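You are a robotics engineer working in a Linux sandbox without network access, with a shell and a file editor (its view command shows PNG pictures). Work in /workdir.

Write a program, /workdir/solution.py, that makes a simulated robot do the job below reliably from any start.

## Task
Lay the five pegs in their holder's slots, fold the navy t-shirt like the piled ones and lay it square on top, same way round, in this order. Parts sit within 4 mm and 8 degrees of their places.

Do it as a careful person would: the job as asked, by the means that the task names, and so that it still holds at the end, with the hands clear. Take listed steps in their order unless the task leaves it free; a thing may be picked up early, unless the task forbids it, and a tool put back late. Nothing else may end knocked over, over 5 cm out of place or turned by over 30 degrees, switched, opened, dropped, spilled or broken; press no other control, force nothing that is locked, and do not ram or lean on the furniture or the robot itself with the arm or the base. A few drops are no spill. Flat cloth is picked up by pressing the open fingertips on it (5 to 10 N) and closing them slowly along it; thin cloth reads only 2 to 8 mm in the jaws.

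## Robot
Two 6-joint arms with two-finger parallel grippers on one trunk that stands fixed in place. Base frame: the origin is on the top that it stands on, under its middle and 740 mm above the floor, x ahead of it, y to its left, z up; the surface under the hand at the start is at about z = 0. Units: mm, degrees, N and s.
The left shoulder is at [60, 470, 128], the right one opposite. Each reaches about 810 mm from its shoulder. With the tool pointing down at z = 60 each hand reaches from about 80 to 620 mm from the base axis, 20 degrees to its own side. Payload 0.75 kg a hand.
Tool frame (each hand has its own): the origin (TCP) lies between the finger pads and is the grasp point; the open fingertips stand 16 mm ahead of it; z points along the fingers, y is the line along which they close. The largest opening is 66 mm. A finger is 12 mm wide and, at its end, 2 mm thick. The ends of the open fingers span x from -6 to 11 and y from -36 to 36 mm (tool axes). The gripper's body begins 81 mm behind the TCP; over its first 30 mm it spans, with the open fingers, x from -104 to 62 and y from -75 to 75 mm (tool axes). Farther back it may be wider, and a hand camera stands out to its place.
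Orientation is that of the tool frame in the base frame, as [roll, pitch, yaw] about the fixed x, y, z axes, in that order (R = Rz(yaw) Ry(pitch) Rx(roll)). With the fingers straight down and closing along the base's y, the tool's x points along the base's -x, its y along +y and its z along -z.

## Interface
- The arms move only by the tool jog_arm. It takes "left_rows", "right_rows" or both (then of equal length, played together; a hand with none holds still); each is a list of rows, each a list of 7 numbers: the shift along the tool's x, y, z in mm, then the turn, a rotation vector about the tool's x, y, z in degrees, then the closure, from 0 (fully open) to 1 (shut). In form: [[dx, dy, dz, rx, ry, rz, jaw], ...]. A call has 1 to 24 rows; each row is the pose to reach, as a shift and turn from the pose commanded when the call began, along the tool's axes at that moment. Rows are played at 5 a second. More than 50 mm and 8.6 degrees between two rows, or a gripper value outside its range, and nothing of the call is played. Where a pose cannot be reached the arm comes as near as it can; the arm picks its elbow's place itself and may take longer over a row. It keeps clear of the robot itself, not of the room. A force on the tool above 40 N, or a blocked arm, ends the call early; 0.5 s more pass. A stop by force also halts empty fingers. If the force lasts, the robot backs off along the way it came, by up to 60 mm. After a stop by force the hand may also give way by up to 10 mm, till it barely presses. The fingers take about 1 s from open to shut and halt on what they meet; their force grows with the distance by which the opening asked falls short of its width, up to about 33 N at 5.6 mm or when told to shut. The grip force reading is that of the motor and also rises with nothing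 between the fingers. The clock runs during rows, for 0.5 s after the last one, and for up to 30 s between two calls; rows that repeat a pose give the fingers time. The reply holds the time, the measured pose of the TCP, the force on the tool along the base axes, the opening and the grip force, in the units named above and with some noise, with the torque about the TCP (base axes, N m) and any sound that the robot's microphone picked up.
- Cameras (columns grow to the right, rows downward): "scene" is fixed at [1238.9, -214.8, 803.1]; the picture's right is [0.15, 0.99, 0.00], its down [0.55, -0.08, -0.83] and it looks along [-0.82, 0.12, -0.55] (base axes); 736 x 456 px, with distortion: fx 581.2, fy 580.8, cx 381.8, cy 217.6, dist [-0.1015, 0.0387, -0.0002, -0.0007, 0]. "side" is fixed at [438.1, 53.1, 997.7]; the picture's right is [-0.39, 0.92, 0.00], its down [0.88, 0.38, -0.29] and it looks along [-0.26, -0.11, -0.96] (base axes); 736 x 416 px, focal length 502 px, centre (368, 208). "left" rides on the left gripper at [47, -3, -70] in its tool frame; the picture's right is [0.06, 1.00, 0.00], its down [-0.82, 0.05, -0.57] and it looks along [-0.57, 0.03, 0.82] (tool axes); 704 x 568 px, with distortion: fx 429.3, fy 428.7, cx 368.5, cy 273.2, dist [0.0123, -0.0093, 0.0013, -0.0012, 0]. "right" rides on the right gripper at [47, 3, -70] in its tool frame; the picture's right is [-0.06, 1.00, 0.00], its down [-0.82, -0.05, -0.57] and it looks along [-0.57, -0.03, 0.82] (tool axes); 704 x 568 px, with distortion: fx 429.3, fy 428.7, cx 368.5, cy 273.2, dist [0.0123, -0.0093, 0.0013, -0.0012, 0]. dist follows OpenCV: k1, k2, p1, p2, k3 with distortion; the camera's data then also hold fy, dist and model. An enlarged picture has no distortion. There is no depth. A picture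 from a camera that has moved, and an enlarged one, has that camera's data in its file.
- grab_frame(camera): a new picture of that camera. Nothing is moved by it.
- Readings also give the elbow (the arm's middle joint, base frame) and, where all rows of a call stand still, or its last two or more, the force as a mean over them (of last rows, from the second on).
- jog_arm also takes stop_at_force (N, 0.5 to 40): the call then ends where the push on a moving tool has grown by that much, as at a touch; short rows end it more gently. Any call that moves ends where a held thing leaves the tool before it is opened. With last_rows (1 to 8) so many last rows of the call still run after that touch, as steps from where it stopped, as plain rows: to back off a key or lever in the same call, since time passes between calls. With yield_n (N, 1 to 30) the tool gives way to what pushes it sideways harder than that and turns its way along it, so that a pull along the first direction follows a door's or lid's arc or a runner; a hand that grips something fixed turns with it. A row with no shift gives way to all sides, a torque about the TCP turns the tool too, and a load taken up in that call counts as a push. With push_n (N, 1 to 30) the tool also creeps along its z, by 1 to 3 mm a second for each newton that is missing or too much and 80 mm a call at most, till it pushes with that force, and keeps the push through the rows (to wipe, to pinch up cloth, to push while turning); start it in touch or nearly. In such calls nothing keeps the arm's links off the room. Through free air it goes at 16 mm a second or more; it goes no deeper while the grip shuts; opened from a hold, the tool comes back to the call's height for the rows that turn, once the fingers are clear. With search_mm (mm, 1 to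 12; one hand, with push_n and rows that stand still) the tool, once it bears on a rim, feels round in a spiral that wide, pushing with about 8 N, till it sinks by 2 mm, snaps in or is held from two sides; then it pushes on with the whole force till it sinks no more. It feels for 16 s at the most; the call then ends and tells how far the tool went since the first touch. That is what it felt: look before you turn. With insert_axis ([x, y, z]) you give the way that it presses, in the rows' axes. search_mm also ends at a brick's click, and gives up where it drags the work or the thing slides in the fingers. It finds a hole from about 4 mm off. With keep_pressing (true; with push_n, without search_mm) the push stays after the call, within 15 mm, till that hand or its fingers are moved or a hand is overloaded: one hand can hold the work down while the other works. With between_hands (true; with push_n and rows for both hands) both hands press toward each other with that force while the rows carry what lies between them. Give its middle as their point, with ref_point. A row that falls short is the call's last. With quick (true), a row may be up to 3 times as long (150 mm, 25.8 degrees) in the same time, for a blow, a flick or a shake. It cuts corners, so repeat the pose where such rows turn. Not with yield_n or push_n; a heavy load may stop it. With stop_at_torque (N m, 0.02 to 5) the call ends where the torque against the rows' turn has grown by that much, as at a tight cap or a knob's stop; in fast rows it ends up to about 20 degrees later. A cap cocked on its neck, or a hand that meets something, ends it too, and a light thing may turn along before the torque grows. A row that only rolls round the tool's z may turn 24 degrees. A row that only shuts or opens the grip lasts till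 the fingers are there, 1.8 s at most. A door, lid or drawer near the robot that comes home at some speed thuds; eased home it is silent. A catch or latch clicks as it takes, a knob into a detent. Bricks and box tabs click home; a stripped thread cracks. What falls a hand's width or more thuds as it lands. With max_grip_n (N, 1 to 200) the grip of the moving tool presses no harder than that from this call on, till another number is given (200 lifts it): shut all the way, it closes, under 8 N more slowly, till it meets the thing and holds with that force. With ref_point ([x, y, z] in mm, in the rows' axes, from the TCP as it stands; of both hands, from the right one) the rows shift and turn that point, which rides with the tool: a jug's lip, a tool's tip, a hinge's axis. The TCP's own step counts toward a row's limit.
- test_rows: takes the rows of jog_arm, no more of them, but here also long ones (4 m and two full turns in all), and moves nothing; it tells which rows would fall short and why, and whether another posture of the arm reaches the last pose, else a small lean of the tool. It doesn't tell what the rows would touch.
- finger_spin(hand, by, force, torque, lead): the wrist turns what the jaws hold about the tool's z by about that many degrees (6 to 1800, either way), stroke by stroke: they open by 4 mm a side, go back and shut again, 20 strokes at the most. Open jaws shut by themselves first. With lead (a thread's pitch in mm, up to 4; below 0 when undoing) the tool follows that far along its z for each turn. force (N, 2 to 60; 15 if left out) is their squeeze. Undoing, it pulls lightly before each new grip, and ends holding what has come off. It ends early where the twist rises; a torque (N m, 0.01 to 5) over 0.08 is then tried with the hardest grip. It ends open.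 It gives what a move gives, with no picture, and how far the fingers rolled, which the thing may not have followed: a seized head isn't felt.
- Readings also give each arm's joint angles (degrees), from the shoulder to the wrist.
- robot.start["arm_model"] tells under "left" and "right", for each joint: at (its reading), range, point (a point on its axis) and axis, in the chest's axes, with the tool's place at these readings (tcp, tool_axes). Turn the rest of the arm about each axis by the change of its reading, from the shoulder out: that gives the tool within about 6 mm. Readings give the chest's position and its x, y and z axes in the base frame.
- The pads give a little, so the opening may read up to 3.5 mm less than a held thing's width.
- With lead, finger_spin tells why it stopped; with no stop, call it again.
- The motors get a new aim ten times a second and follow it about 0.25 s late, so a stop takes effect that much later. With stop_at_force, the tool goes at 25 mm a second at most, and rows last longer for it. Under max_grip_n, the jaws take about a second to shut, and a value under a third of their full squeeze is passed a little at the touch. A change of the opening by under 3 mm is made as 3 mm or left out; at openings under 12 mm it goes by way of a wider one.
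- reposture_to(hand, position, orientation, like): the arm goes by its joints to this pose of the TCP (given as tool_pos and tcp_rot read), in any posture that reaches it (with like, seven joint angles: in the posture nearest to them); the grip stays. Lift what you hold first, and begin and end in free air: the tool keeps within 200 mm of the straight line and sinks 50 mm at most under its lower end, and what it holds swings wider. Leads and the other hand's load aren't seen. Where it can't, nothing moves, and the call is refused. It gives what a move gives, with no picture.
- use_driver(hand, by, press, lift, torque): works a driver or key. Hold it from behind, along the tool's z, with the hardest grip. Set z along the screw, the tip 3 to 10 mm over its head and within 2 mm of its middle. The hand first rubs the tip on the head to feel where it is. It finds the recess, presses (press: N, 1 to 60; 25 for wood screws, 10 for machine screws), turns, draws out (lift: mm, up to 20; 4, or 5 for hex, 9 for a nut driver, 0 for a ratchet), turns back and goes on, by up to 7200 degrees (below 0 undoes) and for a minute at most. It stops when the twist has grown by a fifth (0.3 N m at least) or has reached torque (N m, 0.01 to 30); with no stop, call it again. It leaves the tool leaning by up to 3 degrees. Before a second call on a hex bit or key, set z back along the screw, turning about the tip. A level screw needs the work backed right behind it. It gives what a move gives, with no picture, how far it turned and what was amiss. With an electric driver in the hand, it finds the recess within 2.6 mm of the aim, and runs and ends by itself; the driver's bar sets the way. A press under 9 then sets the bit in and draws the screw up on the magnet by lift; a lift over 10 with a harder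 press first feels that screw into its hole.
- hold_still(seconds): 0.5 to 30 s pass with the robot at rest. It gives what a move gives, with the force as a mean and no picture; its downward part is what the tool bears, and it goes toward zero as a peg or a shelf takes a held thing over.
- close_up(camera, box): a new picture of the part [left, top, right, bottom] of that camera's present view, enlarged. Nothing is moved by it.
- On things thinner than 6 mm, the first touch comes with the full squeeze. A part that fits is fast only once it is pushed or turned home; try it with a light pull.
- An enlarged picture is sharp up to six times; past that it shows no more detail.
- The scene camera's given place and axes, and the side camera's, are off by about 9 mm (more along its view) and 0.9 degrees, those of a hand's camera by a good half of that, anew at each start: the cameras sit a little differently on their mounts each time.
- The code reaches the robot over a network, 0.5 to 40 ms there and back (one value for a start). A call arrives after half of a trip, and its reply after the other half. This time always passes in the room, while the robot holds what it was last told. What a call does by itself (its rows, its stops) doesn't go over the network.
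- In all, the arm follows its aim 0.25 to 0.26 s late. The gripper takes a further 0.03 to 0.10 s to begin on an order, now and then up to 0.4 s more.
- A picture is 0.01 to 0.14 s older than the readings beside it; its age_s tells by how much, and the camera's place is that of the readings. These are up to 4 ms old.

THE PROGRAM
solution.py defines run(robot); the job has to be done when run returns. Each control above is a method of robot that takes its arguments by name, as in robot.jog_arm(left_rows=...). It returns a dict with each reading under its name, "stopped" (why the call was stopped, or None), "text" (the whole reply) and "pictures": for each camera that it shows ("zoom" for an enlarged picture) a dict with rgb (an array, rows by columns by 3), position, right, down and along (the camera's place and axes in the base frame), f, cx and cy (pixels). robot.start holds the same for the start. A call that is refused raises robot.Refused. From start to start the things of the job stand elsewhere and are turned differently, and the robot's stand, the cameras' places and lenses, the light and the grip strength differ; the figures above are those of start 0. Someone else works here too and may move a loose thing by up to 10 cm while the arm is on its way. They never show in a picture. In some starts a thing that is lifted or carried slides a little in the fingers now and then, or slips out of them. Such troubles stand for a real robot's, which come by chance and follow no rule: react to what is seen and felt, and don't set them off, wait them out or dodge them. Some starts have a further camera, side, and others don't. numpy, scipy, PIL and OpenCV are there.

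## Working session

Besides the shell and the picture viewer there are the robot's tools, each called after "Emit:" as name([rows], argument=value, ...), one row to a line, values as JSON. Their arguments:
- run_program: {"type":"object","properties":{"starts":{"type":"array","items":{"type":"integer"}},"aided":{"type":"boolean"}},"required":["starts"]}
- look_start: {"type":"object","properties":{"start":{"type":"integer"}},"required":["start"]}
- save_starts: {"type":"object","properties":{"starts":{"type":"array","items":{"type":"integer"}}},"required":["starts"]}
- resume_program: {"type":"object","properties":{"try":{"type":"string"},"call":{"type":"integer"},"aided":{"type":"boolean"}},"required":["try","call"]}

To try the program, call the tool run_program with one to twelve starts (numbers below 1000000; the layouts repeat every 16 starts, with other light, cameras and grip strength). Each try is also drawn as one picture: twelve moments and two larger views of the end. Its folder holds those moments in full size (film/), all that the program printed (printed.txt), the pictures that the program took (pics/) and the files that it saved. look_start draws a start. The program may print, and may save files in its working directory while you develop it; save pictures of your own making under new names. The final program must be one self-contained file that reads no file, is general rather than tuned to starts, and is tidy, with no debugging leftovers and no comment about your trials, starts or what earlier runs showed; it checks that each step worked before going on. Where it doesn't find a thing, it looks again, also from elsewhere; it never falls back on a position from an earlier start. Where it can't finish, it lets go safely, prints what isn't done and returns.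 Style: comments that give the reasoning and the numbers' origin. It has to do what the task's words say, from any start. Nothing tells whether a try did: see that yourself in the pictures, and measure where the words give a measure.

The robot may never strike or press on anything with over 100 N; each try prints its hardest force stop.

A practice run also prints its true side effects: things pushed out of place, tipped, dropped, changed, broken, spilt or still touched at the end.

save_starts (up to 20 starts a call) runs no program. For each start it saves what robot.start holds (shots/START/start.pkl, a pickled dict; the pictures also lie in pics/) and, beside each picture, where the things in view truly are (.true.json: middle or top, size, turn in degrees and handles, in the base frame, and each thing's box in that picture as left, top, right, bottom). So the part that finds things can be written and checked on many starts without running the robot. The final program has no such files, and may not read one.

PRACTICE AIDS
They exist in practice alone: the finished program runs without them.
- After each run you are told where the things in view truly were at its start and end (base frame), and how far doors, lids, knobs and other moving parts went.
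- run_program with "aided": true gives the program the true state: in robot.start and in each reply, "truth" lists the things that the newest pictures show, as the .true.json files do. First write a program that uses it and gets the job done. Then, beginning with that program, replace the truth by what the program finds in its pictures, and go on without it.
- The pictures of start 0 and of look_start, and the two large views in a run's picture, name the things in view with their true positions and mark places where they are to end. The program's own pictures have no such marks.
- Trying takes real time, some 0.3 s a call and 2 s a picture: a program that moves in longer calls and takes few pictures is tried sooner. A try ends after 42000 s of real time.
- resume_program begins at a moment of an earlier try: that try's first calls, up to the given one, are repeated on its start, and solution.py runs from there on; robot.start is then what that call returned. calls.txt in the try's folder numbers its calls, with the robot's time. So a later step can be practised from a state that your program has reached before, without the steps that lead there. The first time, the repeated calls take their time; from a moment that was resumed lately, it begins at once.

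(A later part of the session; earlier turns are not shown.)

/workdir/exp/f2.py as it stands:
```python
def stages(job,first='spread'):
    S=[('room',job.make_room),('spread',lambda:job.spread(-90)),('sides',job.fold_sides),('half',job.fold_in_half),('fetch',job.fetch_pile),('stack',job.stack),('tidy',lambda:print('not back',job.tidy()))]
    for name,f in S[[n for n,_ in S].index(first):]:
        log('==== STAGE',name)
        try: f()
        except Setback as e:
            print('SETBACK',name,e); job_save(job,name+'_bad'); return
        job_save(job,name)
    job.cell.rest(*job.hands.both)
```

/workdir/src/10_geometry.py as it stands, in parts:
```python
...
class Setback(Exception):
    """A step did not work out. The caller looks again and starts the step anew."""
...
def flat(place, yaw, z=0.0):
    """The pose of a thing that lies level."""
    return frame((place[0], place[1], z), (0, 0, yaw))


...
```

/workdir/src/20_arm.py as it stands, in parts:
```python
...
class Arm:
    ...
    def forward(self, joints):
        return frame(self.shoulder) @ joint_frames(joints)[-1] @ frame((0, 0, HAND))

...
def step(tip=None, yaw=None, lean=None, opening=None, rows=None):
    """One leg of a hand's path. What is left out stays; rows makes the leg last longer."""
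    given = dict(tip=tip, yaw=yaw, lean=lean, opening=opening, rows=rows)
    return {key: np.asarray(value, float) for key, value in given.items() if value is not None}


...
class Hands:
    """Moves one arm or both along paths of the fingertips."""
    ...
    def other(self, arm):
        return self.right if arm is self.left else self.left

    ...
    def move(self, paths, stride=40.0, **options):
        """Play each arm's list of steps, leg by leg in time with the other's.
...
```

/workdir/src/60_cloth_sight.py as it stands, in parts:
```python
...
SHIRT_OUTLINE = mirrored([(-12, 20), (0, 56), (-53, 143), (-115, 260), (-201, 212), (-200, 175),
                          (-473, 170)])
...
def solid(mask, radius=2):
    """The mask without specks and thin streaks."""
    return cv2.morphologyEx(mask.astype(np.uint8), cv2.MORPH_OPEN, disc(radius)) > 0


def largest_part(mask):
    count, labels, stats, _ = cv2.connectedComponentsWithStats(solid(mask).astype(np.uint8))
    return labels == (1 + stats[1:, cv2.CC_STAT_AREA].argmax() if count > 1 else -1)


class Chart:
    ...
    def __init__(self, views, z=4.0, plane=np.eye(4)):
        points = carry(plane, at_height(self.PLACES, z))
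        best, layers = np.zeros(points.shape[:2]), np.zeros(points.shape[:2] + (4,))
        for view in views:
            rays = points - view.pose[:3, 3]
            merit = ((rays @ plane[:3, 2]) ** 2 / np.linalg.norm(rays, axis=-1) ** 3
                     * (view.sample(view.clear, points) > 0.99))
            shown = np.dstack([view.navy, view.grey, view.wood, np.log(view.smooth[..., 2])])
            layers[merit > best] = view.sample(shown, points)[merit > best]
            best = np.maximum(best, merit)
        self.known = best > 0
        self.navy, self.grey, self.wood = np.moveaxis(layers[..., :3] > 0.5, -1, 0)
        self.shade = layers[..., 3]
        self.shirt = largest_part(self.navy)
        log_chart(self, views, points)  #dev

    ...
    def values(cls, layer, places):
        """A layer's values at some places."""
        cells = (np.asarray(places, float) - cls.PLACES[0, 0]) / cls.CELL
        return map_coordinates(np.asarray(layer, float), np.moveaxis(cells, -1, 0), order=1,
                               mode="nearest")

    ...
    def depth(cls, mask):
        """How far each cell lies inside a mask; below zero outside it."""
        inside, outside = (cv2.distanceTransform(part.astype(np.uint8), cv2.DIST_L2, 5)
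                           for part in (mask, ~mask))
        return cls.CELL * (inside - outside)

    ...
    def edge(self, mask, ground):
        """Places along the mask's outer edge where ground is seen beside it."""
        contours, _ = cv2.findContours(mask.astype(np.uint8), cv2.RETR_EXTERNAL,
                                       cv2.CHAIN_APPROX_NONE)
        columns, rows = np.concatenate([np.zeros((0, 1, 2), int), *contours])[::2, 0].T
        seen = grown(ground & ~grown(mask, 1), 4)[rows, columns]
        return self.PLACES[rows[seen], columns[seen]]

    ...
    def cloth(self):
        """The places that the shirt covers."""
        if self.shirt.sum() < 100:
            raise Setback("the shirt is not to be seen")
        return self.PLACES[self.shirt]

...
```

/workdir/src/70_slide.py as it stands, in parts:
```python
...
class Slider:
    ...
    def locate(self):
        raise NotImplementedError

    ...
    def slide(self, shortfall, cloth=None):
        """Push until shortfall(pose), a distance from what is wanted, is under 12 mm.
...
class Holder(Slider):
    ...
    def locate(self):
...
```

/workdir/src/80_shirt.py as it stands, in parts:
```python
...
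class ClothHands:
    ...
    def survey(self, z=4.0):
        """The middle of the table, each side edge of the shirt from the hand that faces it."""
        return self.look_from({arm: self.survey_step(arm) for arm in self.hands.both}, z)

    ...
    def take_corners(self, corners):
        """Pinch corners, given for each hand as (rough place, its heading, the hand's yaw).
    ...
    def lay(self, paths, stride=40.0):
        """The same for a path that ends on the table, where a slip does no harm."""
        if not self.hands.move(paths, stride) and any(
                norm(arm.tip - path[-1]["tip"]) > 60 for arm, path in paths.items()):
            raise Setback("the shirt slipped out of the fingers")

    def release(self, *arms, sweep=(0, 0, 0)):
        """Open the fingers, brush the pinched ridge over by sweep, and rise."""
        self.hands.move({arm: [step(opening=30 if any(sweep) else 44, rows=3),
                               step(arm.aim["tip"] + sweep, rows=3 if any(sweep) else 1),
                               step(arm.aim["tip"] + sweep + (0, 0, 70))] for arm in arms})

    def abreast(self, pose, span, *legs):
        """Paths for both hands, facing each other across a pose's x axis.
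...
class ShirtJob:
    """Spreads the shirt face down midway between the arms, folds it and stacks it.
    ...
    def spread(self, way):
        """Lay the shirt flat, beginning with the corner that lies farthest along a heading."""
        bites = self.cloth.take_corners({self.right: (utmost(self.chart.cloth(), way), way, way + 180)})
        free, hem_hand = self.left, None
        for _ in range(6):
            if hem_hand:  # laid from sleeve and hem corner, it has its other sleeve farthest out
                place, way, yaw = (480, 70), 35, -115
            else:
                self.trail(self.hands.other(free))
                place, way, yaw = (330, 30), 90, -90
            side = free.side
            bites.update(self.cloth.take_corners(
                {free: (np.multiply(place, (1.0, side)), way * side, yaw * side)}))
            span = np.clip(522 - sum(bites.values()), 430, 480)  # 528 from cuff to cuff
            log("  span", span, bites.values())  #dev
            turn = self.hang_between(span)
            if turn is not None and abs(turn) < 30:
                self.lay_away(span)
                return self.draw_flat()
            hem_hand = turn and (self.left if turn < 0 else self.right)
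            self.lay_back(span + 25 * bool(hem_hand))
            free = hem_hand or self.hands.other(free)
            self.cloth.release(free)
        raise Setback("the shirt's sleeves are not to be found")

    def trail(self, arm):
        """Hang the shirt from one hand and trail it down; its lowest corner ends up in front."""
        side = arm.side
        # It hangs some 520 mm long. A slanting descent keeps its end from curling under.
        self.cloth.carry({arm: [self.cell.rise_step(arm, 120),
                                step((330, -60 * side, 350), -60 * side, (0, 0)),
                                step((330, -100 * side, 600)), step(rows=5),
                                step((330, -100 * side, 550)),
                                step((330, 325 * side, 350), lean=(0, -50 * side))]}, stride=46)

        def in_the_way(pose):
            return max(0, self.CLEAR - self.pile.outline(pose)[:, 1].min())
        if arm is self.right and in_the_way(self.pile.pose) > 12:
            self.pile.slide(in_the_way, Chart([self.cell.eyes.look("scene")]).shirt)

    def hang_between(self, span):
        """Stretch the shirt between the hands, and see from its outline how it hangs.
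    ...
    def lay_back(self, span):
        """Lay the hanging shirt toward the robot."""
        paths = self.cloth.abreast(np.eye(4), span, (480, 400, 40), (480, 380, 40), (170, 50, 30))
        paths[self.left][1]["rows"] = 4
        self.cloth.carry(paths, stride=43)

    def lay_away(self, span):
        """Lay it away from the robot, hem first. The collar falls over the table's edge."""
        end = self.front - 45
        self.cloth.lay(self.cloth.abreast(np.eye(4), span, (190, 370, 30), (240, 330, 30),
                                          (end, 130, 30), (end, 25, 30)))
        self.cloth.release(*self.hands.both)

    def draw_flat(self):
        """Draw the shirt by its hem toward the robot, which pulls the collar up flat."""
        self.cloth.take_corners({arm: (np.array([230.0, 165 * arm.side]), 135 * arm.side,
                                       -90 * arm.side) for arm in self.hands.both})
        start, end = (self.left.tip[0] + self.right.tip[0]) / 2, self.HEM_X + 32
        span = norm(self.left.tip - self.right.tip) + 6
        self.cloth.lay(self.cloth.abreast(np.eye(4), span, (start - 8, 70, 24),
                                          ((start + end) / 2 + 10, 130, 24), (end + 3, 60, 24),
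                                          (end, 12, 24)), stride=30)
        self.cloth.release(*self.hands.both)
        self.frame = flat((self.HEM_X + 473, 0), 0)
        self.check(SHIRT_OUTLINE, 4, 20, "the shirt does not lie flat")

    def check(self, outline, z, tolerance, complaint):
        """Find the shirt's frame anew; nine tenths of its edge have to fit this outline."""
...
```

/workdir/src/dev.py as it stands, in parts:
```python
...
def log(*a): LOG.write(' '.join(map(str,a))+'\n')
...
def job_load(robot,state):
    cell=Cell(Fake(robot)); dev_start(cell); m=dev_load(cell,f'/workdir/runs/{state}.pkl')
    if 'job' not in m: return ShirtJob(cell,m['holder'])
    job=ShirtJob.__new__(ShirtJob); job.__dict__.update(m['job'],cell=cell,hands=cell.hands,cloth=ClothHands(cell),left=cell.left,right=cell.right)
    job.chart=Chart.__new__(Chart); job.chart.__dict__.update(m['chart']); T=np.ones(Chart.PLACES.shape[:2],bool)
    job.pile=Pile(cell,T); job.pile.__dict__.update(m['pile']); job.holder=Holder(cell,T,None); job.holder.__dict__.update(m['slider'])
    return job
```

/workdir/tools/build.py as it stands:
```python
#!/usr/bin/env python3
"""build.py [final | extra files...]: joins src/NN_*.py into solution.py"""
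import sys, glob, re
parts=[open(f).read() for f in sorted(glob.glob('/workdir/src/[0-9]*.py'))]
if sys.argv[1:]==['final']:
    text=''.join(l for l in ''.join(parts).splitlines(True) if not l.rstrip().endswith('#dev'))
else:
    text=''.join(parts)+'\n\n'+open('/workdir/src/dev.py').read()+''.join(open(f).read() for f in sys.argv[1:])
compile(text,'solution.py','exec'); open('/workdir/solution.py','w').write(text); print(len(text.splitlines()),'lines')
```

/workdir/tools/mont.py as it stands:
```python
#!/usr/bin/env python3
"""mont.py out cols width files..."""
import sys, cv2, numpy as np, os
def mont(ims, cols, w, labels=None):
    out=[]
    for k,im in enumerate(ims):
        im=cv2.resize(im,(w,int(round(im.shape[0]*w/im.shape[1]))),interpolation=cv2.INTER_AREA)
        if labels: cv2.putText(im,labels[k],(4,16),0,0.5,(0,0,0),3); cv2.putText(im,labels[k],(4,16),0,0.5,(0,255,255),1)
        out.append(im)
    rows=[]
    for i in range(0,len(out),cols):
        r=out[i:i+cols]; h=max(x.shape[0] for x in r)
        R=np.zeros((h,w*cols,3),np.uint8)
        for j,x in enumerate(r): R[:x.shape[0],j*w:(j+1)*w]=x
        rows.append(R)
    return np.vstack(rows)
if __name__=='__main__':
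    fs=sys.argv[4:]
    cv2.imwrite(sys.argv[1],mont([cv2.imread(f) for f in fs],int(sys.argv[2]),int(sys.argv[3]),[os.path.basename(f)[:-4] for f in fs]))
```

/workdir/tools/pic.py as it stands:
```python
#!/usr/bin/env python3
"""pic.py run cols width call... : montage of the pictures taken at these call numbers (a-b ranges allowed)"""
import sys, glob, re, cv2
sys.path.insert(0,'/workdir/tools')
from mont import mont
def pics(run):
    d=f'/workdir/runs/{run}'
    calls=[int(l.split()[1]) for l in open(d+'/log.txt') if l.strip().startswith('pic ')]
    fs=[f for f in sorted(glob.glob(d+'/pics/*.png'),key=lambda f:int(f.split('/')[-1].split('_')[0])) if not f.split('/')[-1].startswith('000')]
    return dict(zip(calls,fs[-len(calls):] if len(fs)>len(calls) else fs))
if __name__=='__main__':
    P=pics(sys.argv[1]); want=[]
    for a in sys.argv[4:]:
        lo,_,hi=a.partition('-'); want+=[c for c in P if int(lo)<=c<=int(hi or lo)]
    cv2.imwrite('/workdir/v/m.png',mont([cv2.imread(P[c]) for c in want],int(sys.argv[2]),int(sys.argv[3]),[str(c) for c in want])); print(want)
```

View /workdir/v/a.png

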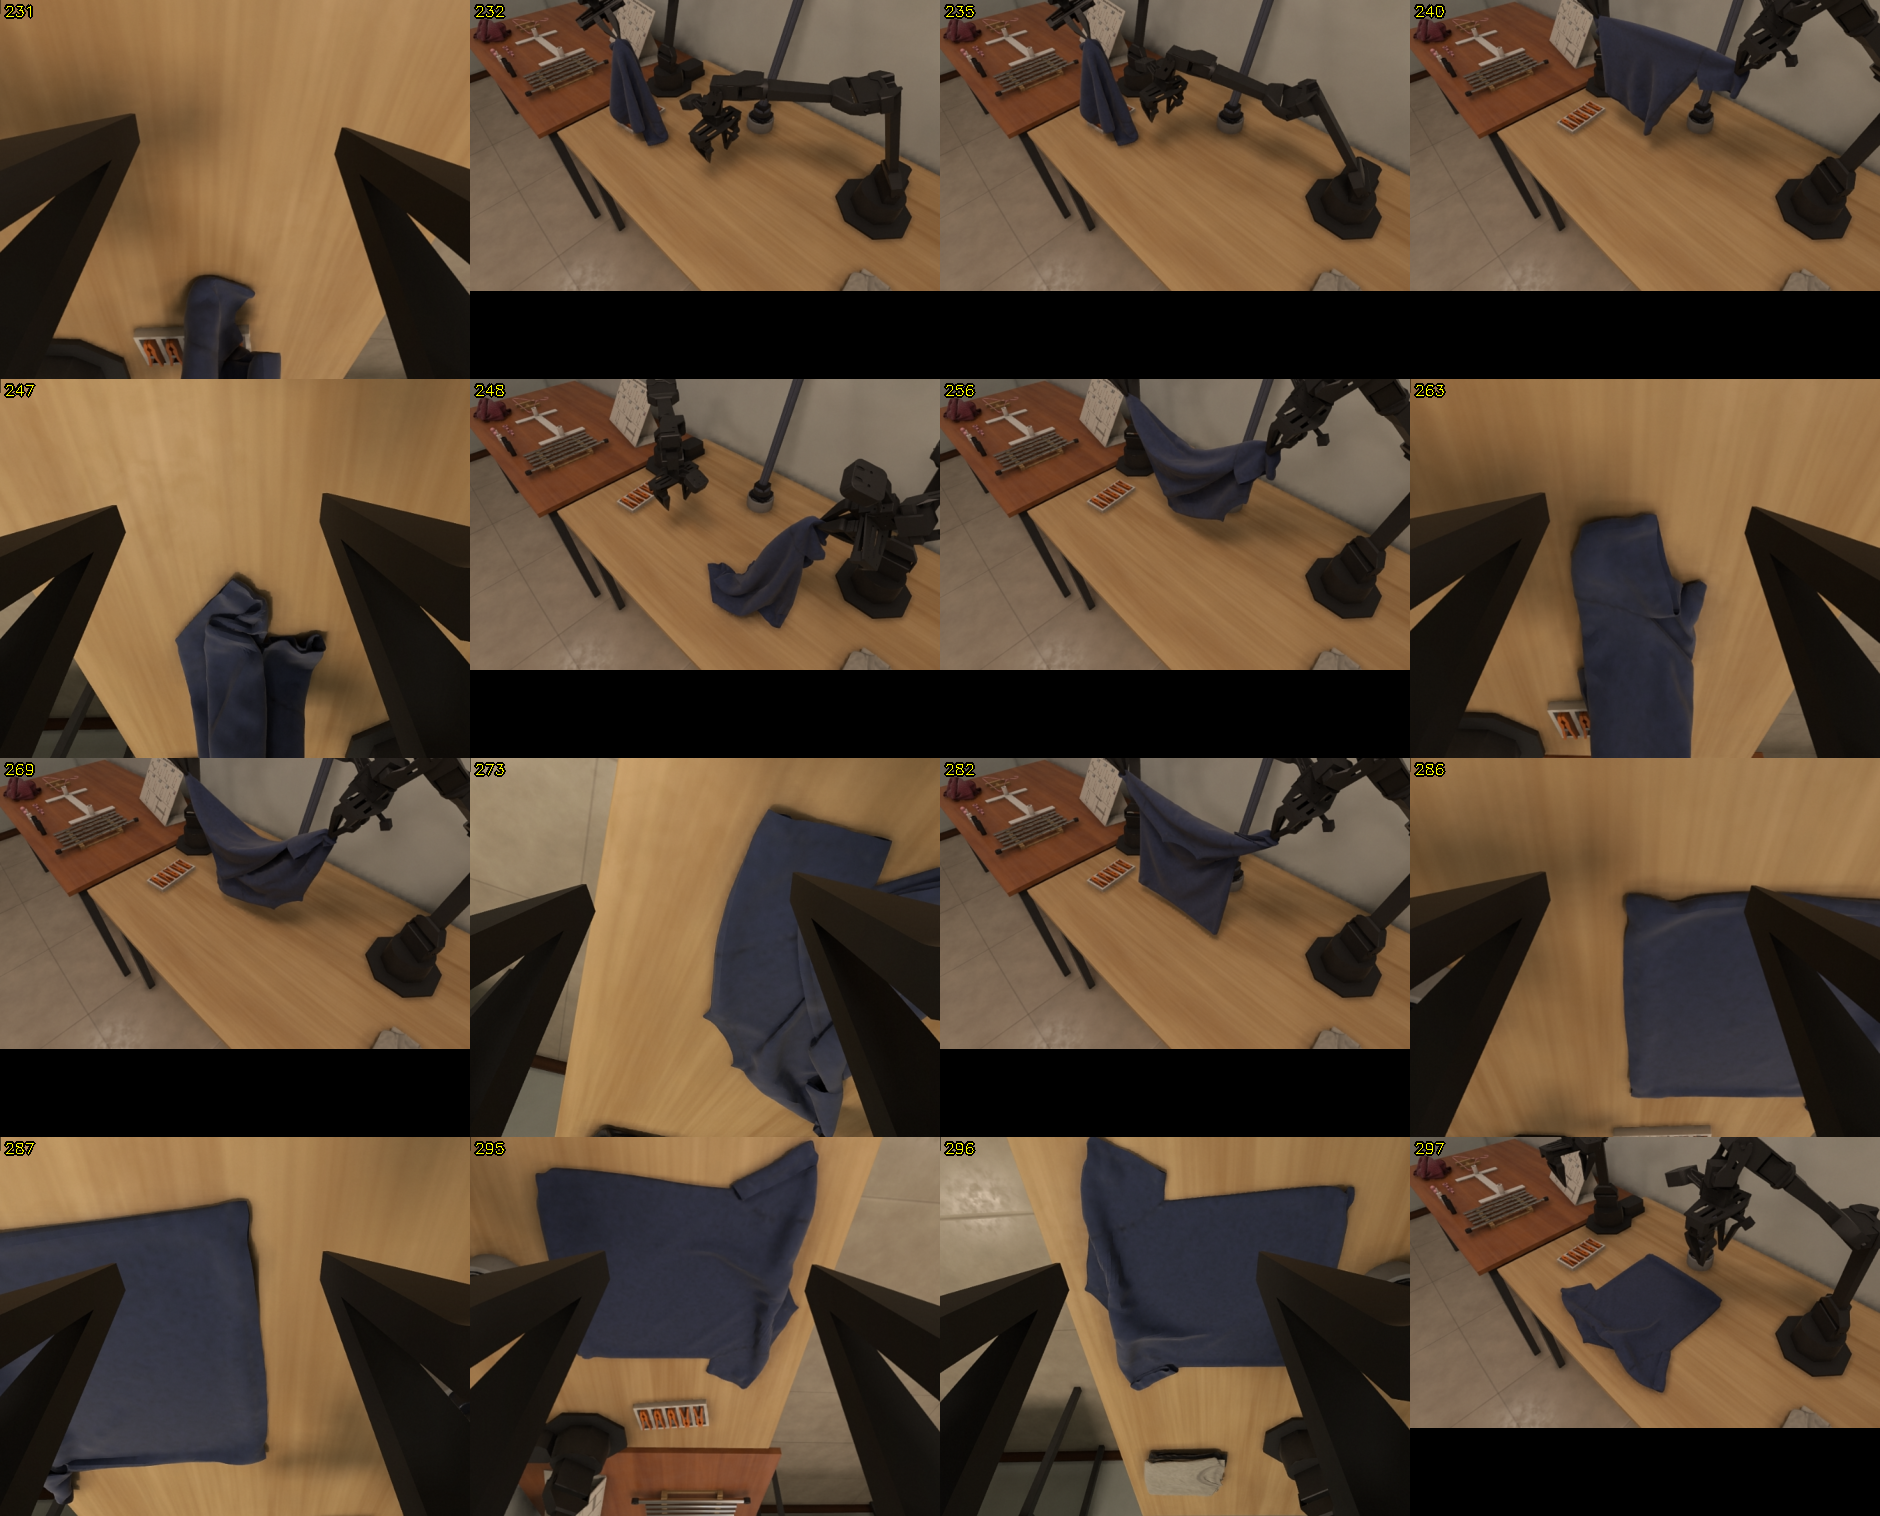

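View /workdir/v/b.png

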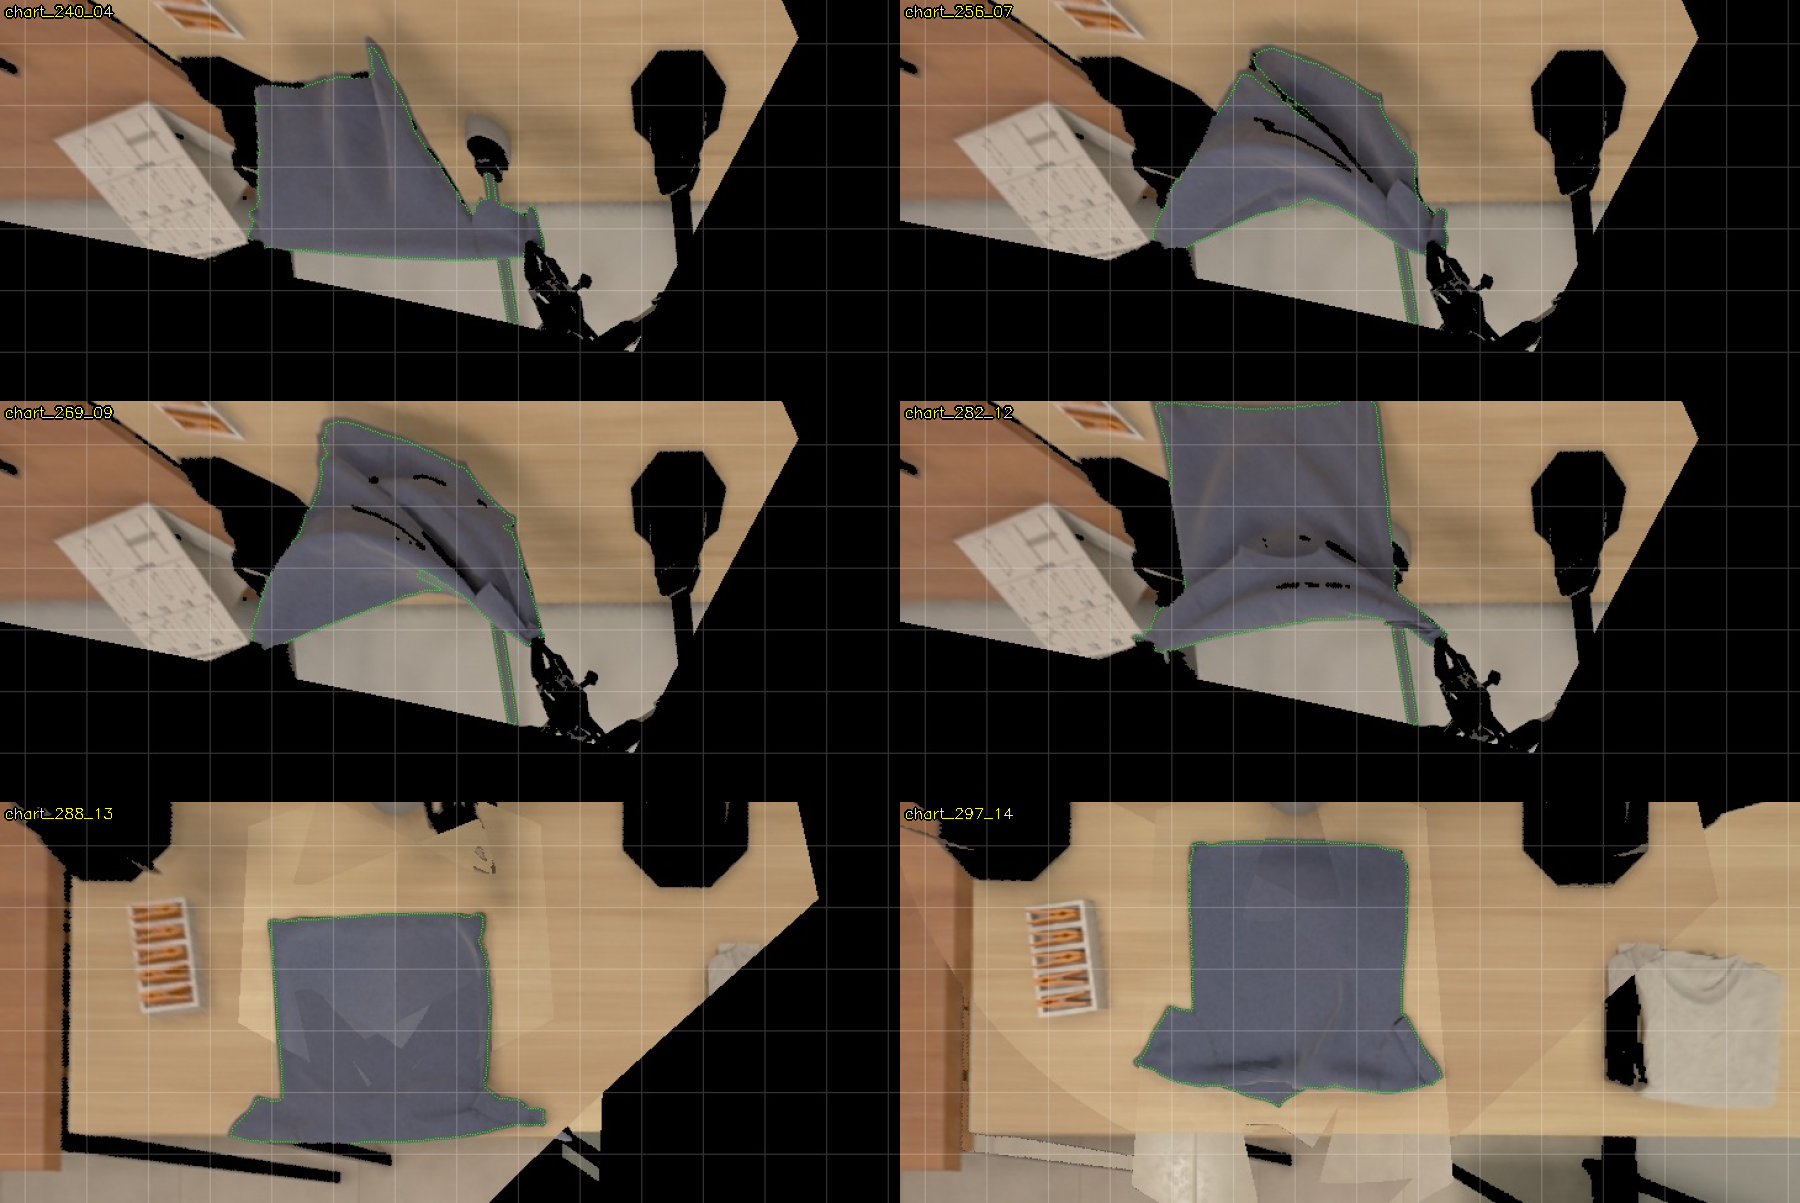

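```bash
cd /workdir
python3 - <<'E'
p='src/80_shirt.py'; s=open(p).read()
a=s.index("        free, hem_hand = self.left, None"); b=s.index("    def trail(self, arm):")
s=s[:a]+'''        free, laid = self.left, False
        for _ in range(7):
            if laid:  # the corner that lies farthest out is the other sleeve, or else the hem's
                place, way, yaw = (460, 120), 35, -115
            else:
                self.trail(self.hands.other(free))
                place, way, yaw = (330, 30), 90, -90
            side = free.side
            bites.update(self.cloth.take_corners(
                {free: (np.multiply(place, (1.0, side)), way * side, yaw * side)}))
            span = np.clip(528 - sum(bites.values()), 430, 485)  # 528 from cuff to cuff
            log("  span", span, bites.values())  #dev
            turn = self.hang_between(span)
            square = turn is not None and abs(turn) < 30
            # Only a shirt that was lifted from lying has its collar hang on the far side.
            if square and laid:
                self.lay_away(span)
                return self.draw_flat()
            laid = turn is not None
            self.lay_back(span + 25 * (laid and not square))
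            if not square:  # the hand with the hem corner lets go, or the one with the older hold
                free = (self.left if turn < 0 else self.right) if laid else self.hands.other(free)
            self.cloth.release(free)
        raise Setback("the shirt's sleeves are not to be found")

'''+s[b:]
s=s.replace('''                                step((330, -100 * side, 600)), step(rows=5),
                                step((330, -100 * side, 550)),
                                step((330, 325 * side, 350), lean=(0, -50 * side))]}, stride=46)''','''                                step((330, -120 * side, 600)), step(rows=5),
                                step((330, -120 * side, 535)),
                                step((330, 290 * side, 330), lean=(0, -50 * side))]}, stride=46)''')
s=s.replace('''        end = self.front - 45
        self.cloth.lay(self.cloth.abreast(np.eye(4), span, (190, 370, 30), (240, 330, 30),
                                          (end, 130, 30), (end, 25, 30)))''','''        end = min(self.front + 30, 640)
        self.cloth.lay(self.cloth.abreast(np.eye(4), span, (200, 385, 30), (250, 340, 30),
                                          (end, 190, 30), (end, 130, 30), (end - 5, 25, 30)))''')
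s=s.replace("{arm: (np.array([230.0, 165 * arm.side]), 135","{arm: (np.array([260.0, 165 * arm.side]), 135")
open(p,'w').write(s)
p='src/60_cloth_sight.py'; s=open(p).read()
s=s.replace("return cls.CELL * (inside - outside)","return cls.CELL * np.clip(inside - outside, -1e3, 1e3)")
s=s.replace("        self.shirt = largest_part(self.navy)\n","""        # Deep folds are too dark for any colour, and would cut the shirt in parts.
        self.shirt = largest_part(self.navy | ~self.known & ~solid(~self.navy, 5))
""")
open(p,'w').write(s)
p='src/dev.py'; s=open(p).read()
s=s.replace("ShirtJob(cell,m['holder'])","ShirtJob(cell,m.get('holder'))")
open(p,'w').write(s)
E
cat > exp/r.py <<'E'
VAR=[0]
def press(self,paths,force):
    k=[1,2,3][VAR[0]%3]; VAR[0]+=1; t=self.clock
    arm=next(iter(paths)); down=(arm.command[:3,:3].T@[0,0,-1.]).tolist()
    def sync():
        for a in paths: a.command=a.forward(a.joints); a.aim=dict(a.aim,tip=a.tip)
    try:
        if k==1: self.move(paths,push_n=force,insert_axis=down); sync()
        if k==2: self.move({a:p[:-1] for a,p in paths.items()},push_n=force,insert_axis=down); sync()
    except self.robot.Refused as e: log('REFUSED',e); k=3
    if k==3:
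        base={a:a.aim['tip'] for a in paths}
        self.move({a:[step(base[a]-(0,0,16),rows=2),step(base[a]-(0,0,17))] for a in paths})
        self.move({a:[dict(p[1],tip=base[a]-(0,0,19)),dict(p[2],tip=base[a]-(0,0,18))] for a,p in paths.items()})
        for a in paths: a.aim=dict(a.aim,tip=a.tip)
    log('VARIANT',k,round(self.clock-t,1))
Hands.press=press
def run(robot):
    job=job_load(robot,'026_start0/s2'); job.frame=flat((568,84),0); job.check(SHIRT_OUTLINE,4,20,'not flat'); job.pile.locate(); job.cloth.survey(); stages(job,'sides')
E
python3 tools/build.py exp/f2.py exp/r.py
```

```text
2185 lines
```

Emit:
resume_program(try="026_start0", call=221, aided=true)

```text
start 0: the program ran to its end; ended at 513 s after 73 calls; force stops 1, the hardest at 45 N; side effects: ft pile was pushed out of place; picture: runs/037_start0/film.png
truly, at the start (base frame, mm): peg holder middle [325.0, -342.0, 8.0], turned -177.0 degrees; line peg middle [430.0, 59.0, 8.0], turned 112.0 degrees; line peg middle [368.0, -62.0, 8.0], turned 111.0 degrees; line peg middle [438.0, -167.0, 8.0], turned -122.0 degrees; line peg middle [212.0, 54.0, 8.0], turned -133.0 degrees; line peg middle [240.0, -16.0, 8.0], turned 10.0 degrees; navy t-shirt middle [371.0, 252.0, 26.0], its own corners (two of the hem, then the upper outer ends) [[427.0, 272.0, 6.0], [398.0, 227.0, 2.0], [363.0, 286.0, 1.0], [363.0, 106.0, 7.0]], the middle of its top edge [329.0, 216.0, 2.0], 20% lying open
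truly, at the end (base frame, mm): peg holder middle [322.0, -343.0, 8.0], turned -178.0 degrees; line peg middle [319.0, -274.0, 14.0], turned 1.0 degrees; line peg middle [322.0, -377.0, 14.0], turned 2.0 degrees; line peg middle [324.0, -408.0, 14.0], turned 179.0 degrees; line peg middle [322.0, -309.0, 14.0], turned -178.0 degrees; line peg middle [321.0, -344.0, 14.0], turned 2.0 degrees; navy t-shirt middle [423.0, 91.0, 13.0], its own corners (two of the hem, then the upper outer ends) [[542.0, 156.0, 13.0], [541.0, 32.0, 6.0], [399.0, 57.0, 24.0], [407.0, 151.0, 9.0]], the middle of its top edge [543.0, 92.0, 2.0], 28% lying open; piled t-shirt middle [355.0, 375.0, 31.0], turned 61.0 degrees; piled t-shirt middle [349.0, 381.0, 10.0], turned 58.0 degrees
SETBACK fetch the pile cannot be brought within reach of both hands
```

```bash
cd /workdir && grep -v "^    pic\|^friction" runs/037_start0/log.txt | cut -c1-200 | awk '!/^    t=/ || /!!/ || /n=[3-6] /' | cut -c1-170; python3 tools/pic.py 037_start0 1 100 0-999; ls runs/037_start0/*.jpg | xargs -n1 basename | tr '\n' ' '
```

```text
    t=378.9 w=689 #226 n=4 l tip=[334.8 225.2 357.3] miss=[-0.2  0.2 -2.7] F=[-3.5  3.8 -4.6] w=64.0
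    t=378.9 w=689 #226 n=4 r tip=[ 332.3 -221.2  361. ] miss=[-2.7  3.8  1. ] F=[1.1 1.2 1.5] w=66.1
CHECK [558.2  83.2] -0.2 [ 3.7  6.9  8.9 15.2] TRUE [[82, 250, 3], [96, -84, 4], [441, -165, 1], [448, 351, 1]] [549, 87, 2] 0.93 top 24.0
  pile [410.5 508.7] 3.1 [1.2 2.4 4.8]
==== STAGE sides
  cuff [-158.  -241.7]
    t=399.8 w=754 #238 n=6 r tip=[ 394.7 -136.1    5.1] miss=[ 1.2 10.4 -1.9] F=[-1.1 -1.   7.6] w=2.8
VARIANT 1 7.8
  pinch [('right', 2.8, array([ 394.7, -136.1,    5.1]), array([ 1.2, 10.4]), 24)]
  cuff [-158.   236.3]
    t=416.2 w=815 #244 n=5 l tip=[399.5 305.    5.4] miss=[ 4.6 -3.5 -1.6] F=[-2.4  0.   9.5] w=16.1
VARIANT 2 2.5
  pinch [('left', 3.1, array([400.5, 304.4,   5.7]), array([ 5.7, -4.1]), 24)]
    t=421.9 w=856 #247 n=6 l tip=[398.1  90.2  87.9] miss=[-0.1  2.9 -6.1] F=[-0.5  0.4 -2.5] w=43.4
    t=426.4 w=860 #249 n=4 l tip=[338.1 226.1 356.6] miss=[ 3.1  1.1 -3.4] F=[-1.1  1.7 -1.9] w=64.0
    t=426.4 w=860 #249 n=4 r tip=[ 334.9 -226.8  358.6] miss=[-0.1 -1.8 -1.4] F=[-1.1 -1.5 -2.1] w=65.8
  hem corners dict_values([array([-430.1,  160.8]), array([-436.8, -160.3])]) -470.1934045343127 TRUE [[135, 259, 4], [126, -82, 7], [401, 56, 26], [408, 146, 9]] [549, 9
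    t=432.8 w=881 #255 n=3 l tip=[144.4 234.7   4.4] miss=[-0.1 -2.  14.4] F=[1.6 1.1 5.8] w=33.9 !! stopped in row 3 (left hand): the force on the tool passed its limit 
    t=433.9 w=889 #256 n=3 l tip=[144.7 225.5   4.4] miss=[  0.2 -11.2  15.4] F=[-4.2  0.7 23. ] w=2.4 !! None ['stops so far: 1, the hardest at 45 N']
VARIANT 3 2.3
  pinch [('left', 2.4, array([144.7, 225.5,   4.4]), array([  0.2, -11.2]), 24)]
    t=435.8 w=902 #257 n=7 l tip=[113.5 158.   14.5] miss=[ 0.2 -0.3  0.5] F=[ 1.  -1.3  1. ] w=2.1 !! None ['stops so far: 1, the hardest at 45 N']
    t=438.0 w=916 #258 n=8 l tip=[114.9 124.1  83.2] miss=[ 1.8  1.9 -0.8] F=[ 0.7 -0.4 -2.4] w=29.7 !! None ['stops so far: 1, the hardest at 45 N']
    t=441.1 w=918 #259 n=13 l tip=[334.1 229.7 360. ] miss=[-0.9  4.7  0. ] F=[-3.3  2.8 -5.4] w=66.1 !! None ['stops so far: 1, the hardest at 45 N']
    t=445.2 w=924 #260 n=15 r tip=[135.8 -68.7  15.8] miss=[-1.1 -1.3 -0.2] F=[0.2 0.6 0.3] w=34.3 !! None ['stops so far: 1, the hardest at 45 N']
    t=445.9 w=929 #261 n=1 r tip=[136.2 -68.5   6.1] miss=[-0.7 -1.2 -0.9] F=[-0.3  0.3  1.2] w=34.3 !! None ['stops so far: 1, the hardest at 45 N']
    t=448.3 w=944 #262 n=5 r tip=[136.2 -62.3   3. ] miss=[-0.8  5.  -4. ] F=[-0.2 -2.3 10.3] w=2.4 !! None ['stops so far: 1, the hardest at 45 N']
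VARIANT 1 2.4
  pinch [('right', 2.4, array([136.2, -62.3,   3. ]), array([-0.8,  5. ]), 24)]
    t=450.2 w=956 #263 n=7 r tip=[111.3  13.3  14. ] miss=[-1.5  2.  -0. ] F=[-2.4 -4.9 -0.1] w=2.1 !! None ['stops so far: 1, the hardest at 45 N']
    t=452.8 w=973 #264 n=8 r tip=[112.7  46.5  77. ] miss=[-0.2 -0.8 -7. ] F=[ 0.   0.3 -2.7] w=30.1 !! None ['stops so far: 1, the hardest at 45 N']
    t=456.0 w=975 #265 n=13 r tip=[ 334.6 -224.2  358. ] miss=[-0.4  0.8 -2. ] F=[-0.1  1.  -2.4] w=66.1 !! None ['stops so far: 1, the hardest at 45 N']
    t=457.4 w=976 #266 n=4 l tip=[334.4 227.5 361.8] miss=[-0.6  2.5  1.8] F=[-0.7  0.5 -0.8] w=66.1 !! None ['stops so far: 1, the hardest at 45 N']
    t=457.4 w=976 #266 n=4 r tip=[ 334.1 -223.5  359.5] miss=[-0.9  1.5 -0.5] F=[2.3 1.9 3. ] w=66.1 !! None ['stops so far: 1, the hardest at 45 N']
CHECK [555.   85.9] -0.2 [ 2.5  5.2  6.  11.8] TRUE [[104, 166, 24], [86, 39, 22], [401, 55, 25], [408, 146, 9]] [549, 90, 2] 0.54 top 39.0
SAVED sides after call 269
==== STAGE half
    t=461.3 w=984 #270 n=12 l tip=[108.4 189.   13.5] miss=[ 4.3 -1.  -2.5] F=[0.8 0.1 0.9] w=43.4 !! None ['stops so far: 1, the hardest at 45 N']
    t=461.3 w=984 #270 n=12 r tip=[ 94.  -13.2  13.2] miss=[-3.8 -3.2 -2.8] F=[-1.   0.7  2.4] w=44.1 !! None ['stops so far: 1, the hardest at 45 N']
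    t=462.1 w=989 #271 n=1 l tip=[108.2 188.1   5.4] miss=[ 4.  -1.9 -1.6] F=[ 1.8 -0.7  0.7] w=43.4 !! None ['stops so far: 1, the hardest at 45 N']
    t=462.1 w=989 #271 n=1 r tip=[ 93.9 -10.1   4.5] miss=[-4.  -0.1 -2.5] F=[-0.1 -3.9  1.9] w=44.1 !! None ['stops so far: 1, the hardest at 45 N']
    t=464.2 w=1004 #272 n=5 l tip=[111.  181.3   5.1] miss=[ 6.9 -8.7 -1.9] F=[1.3 2.8 7.2] w=15.0 !! None ['stops so far: 1, the hardest at 45 N']
    t=464.2 w=1004 #272 n=5 r tip=[95.5 -4.3  3.9] miss=[-2.4  5.7 -3.1] F=[ 0.4 -3.7  9.4] w=15.0 !! None ['stops so far: 1, the hardest at 45 N']
VARIANT 2 2.1
    t=465.6 w=1018 #273 n=2 l tip=[110.7 181.4   4.8] miss=[-0.4  0.1 -0.4] F=[0.4 0.4 3.6] w=4.5 !! None ['stops so far: 1, the hardest at 45 N']
    t=465.6 w=1018 #273 n=2 r tip=[94.2 -2.4  3.7] miss=[-1.3  1.9 -0.2] F=[-0.1 -1.9  2.1] w=3.8 !! None ['stops so far: 1, the hardest at 45 N']
  pinch [('left', 4.5, array([110.7, 181.4,   4.8]), array([ 6.5, -8.7]), 32), ('right', 3.8, array([94.2, -2.4,  3.7]), array([-3.6,  7.6]), 32)]
  held dict_values([array([-444.8,   93.6]), array([-460.4,  -90.3])]) -247.30464906815575
    t=470.1 w=1057 #274 n=19 l tip=[483.  187.3  21.5] miss=[-0.7  0.6 -4.5] F=[-3.8  1.3  2.5] w=4.5 !! None ['stops so far: 1, the hardest at 45 N']
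    t=470.1 w=1057 #274 n=19 r tip=[495.3  -5.5  21.5] miss=[-3.1  5.7 -4.5] F=[-6.2 -3.8  1.8] w=3.8 !! None ['stops so far: 1, the hardest at 45 N']
    t=472.3 w=1073 #275 n=8 l tip=[516.5 186.3  85.4] miss=[ -2.1  -0.4 -10.6] F=[-0.8 -0.3 -2.2] w=30.1 !! None ['stops so far: 1, the hardest at 45 N']
    t=472.3 w=1073 #275 n=8 r tip=[528.5  -6.4  82.7] miss=[ -4.9   4.9 -13.3] F=[ 7.6  6.2 -0.2] w=29.7 !! None ['stops so far: 1, the hardest at 45 N']
    t=475.2 w=1077 #276 n=12 l tip=[333.7 222.4 354. ] miss=[-1.3 -2.6 -6. ] F=[-4.3  3.5 -5.8] w=65.8 !! None ['stops so far: 1, the hardest at 45 N']
    t=475.2 w=1077 #276 n=12 r tip=[ 332.4 -222.6  353.7] miss=[-2.6  2.4 -6.3] F=[-1.4 -1.1 -3.7] w=66.1 !! None ['stops so far: 1, the hardest at 45 N']
CHECK [548.2  89.7] 0.8 [ 2.8  6.1  7.5 10.3] TRUE [[542, 156, 13], [541, 32, 6], [399, 57, 24], [407, 151, 9]] [543, 92, 2] 0.28 top 41.0
SAVED half after call 279
==== STAGE fetch
    t=479.0 w=1081 #280 n=14 r tip=[ 270.3 -495.3  300.1] miss=[0.3 4.7 0.1] F=[2.7 0.7 2.8] w=66.1 !! None ['stops so far: 1, the hardest at 45 N']
    t=482.9 w=1083 #281 n=17 l tip=[263.5 492.8 292. ] miss=[ 0.7  0.4 -1.7] F=[1.2 0.8 0.7] w=65.8 !! None ['stops so far: 1, the hardest at 45 N']
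  pile [410.7 509.1] 3.1 [1.3 2.4 4.1]
  slide pile [410.7 509.1] 3.1 262 TRUE (412,508,4) (399,513,1)
  stroke 3 -28 140
    t=487.6 w=1087 #283 n=18 l tip=[471.8 649.9  53.7] miss=[-0.5 -1.7 -1.3] F=[0.8 0.8 2.2] w=65.8 !! None ['stops so far: 1, the hardest at 45 N']
    t=489.9 w=1088 #284 n=2 l tip=[471.3 650.    7.8] miss=[-1.  -1.7 -2.2] F=[0.8 1.8 1.1] w=65.8 !! None ['stops so far: 1, the hardest at 45 N']
    t=493.2 w=1092 #285 n=14 l tip=[489.4 439.8   5.6] miss=[-3.1 -0.8 -4.4] F=[-1.8  0.8 -0.8] w=65.8 !! None ['stops so far: 1, the hardest at 45 N']
    t=494.8 w=1093 #286 n=5 l tip=[500.5 463.1 143.3] miss=[-2.6 -0.2 -6.7] F=[ 0.1 -0.1 -2.5] w=65.8 !! None ['stops so far: 1, the hardest at 45 N']
    t=498.9 w=1096 #287 n=18 l tip=[243.8 415.  292.8] miss=[ 1.6 -0.5 -0.9] F=[ 0.6  0.6 -1.2] w=65.8 !! None ['stops so far: 1, the hardest at 45 N']
  pile [362.2 389.8] -34.0 [1.3 2.9 5. ]
  slide pile [362.2 389.8] -34.0 109 TRUE (362,390,-34) (358,397,-37)
  stroke 3 3 10
    t=503.9 w=1099 #289 n=20 l tip=[374.2 549.7  53.3] miss=[ 0.6 -0.1 -1.7] F=[ 0.5 -0.1  1.7] w=65.8 !! None ['stops so far: 1, the hardest at 45 N']
    t=506.3 w=1101 #290 n=2 l tip=[372.2 549.7   8.3] miss=[-1.4 -0.1 -1.7] F=[1.2 0.9 1.5] w=65.8 !! None ['stops so far: 1, the hardest at 45 N']
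    t=507.4 w=1102 #291 n=3 l tip=[341.8 516.3   7.1] miss=[-2.   1.9 -2.9] F=[ 4.4  2.7 -1.4] w=65.8 !! None ['stops so far: 1, the hardest at 45 N']
    t=509.0 w=1103 #292 n=5 l tip=[357.7 536.5 144.7] miss=[ 0.9  0.8 -5.3] F=[-0.3  0.1 -2.4] w=65.8 !! None ['stops so far: 1, the hardest at 45 N']
    t=513.3 w=1105 #293 n=19 l tip=[244.8 414.5 304.4] miss=[ 0.1 -0.4 -3.2] F=[-0.8  0.8 -1.9] w=65.8 !! None ['stops so far: 1, the hardest at 45 N']
  pile [354.6 375. ] -29.0 [1.4 2.6 4.6]
  slide pile [354.6 375. ] -29.0 83 TRUE (355,375,-29) (349,381,-32)
PRINT SETBACK fetch the pile cannot be brought within reach of both hands
SAVED fetch_bad after call 294
[223, 224, 225, 227, 228, 229, 231, 233, 234, 235, 250, 251, 252, 267, 268, 269, 277, 278, 279, 282, 288, 294]
chart_225_01.jpg chart_229_02.jpg chart_231_03.jpg chart_235_04.jpg chart_252_05.jpg chart_269_06.jpg chart_279_07.jpg chart_282_08.jpg chart_288_09.jpg chart_294_10.jpg 
```

```bash
cd /workdir
python3 - <<'E'
import sys,glob,cv2
sys.path.insert(0,'tools')
from mont import mont
from pic import pics
P=pics('037_start0')
ch=[cv2.resize(cv2.imread(glob.glob(f'runs/037_start0/chart_{n}*')[0])[10:290,210:510],None,fx=2,fy=2) for n in (252,269,279)]
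cv2.imwrite('v/m.png',mont(ch+[cv2.imread(P[n]) for n in (250,267,277,251,268,278)],3,620,[str(n) for n in (252,269,279,250,267,277,251,268,278)]))
E
```

```text
(no output)
```

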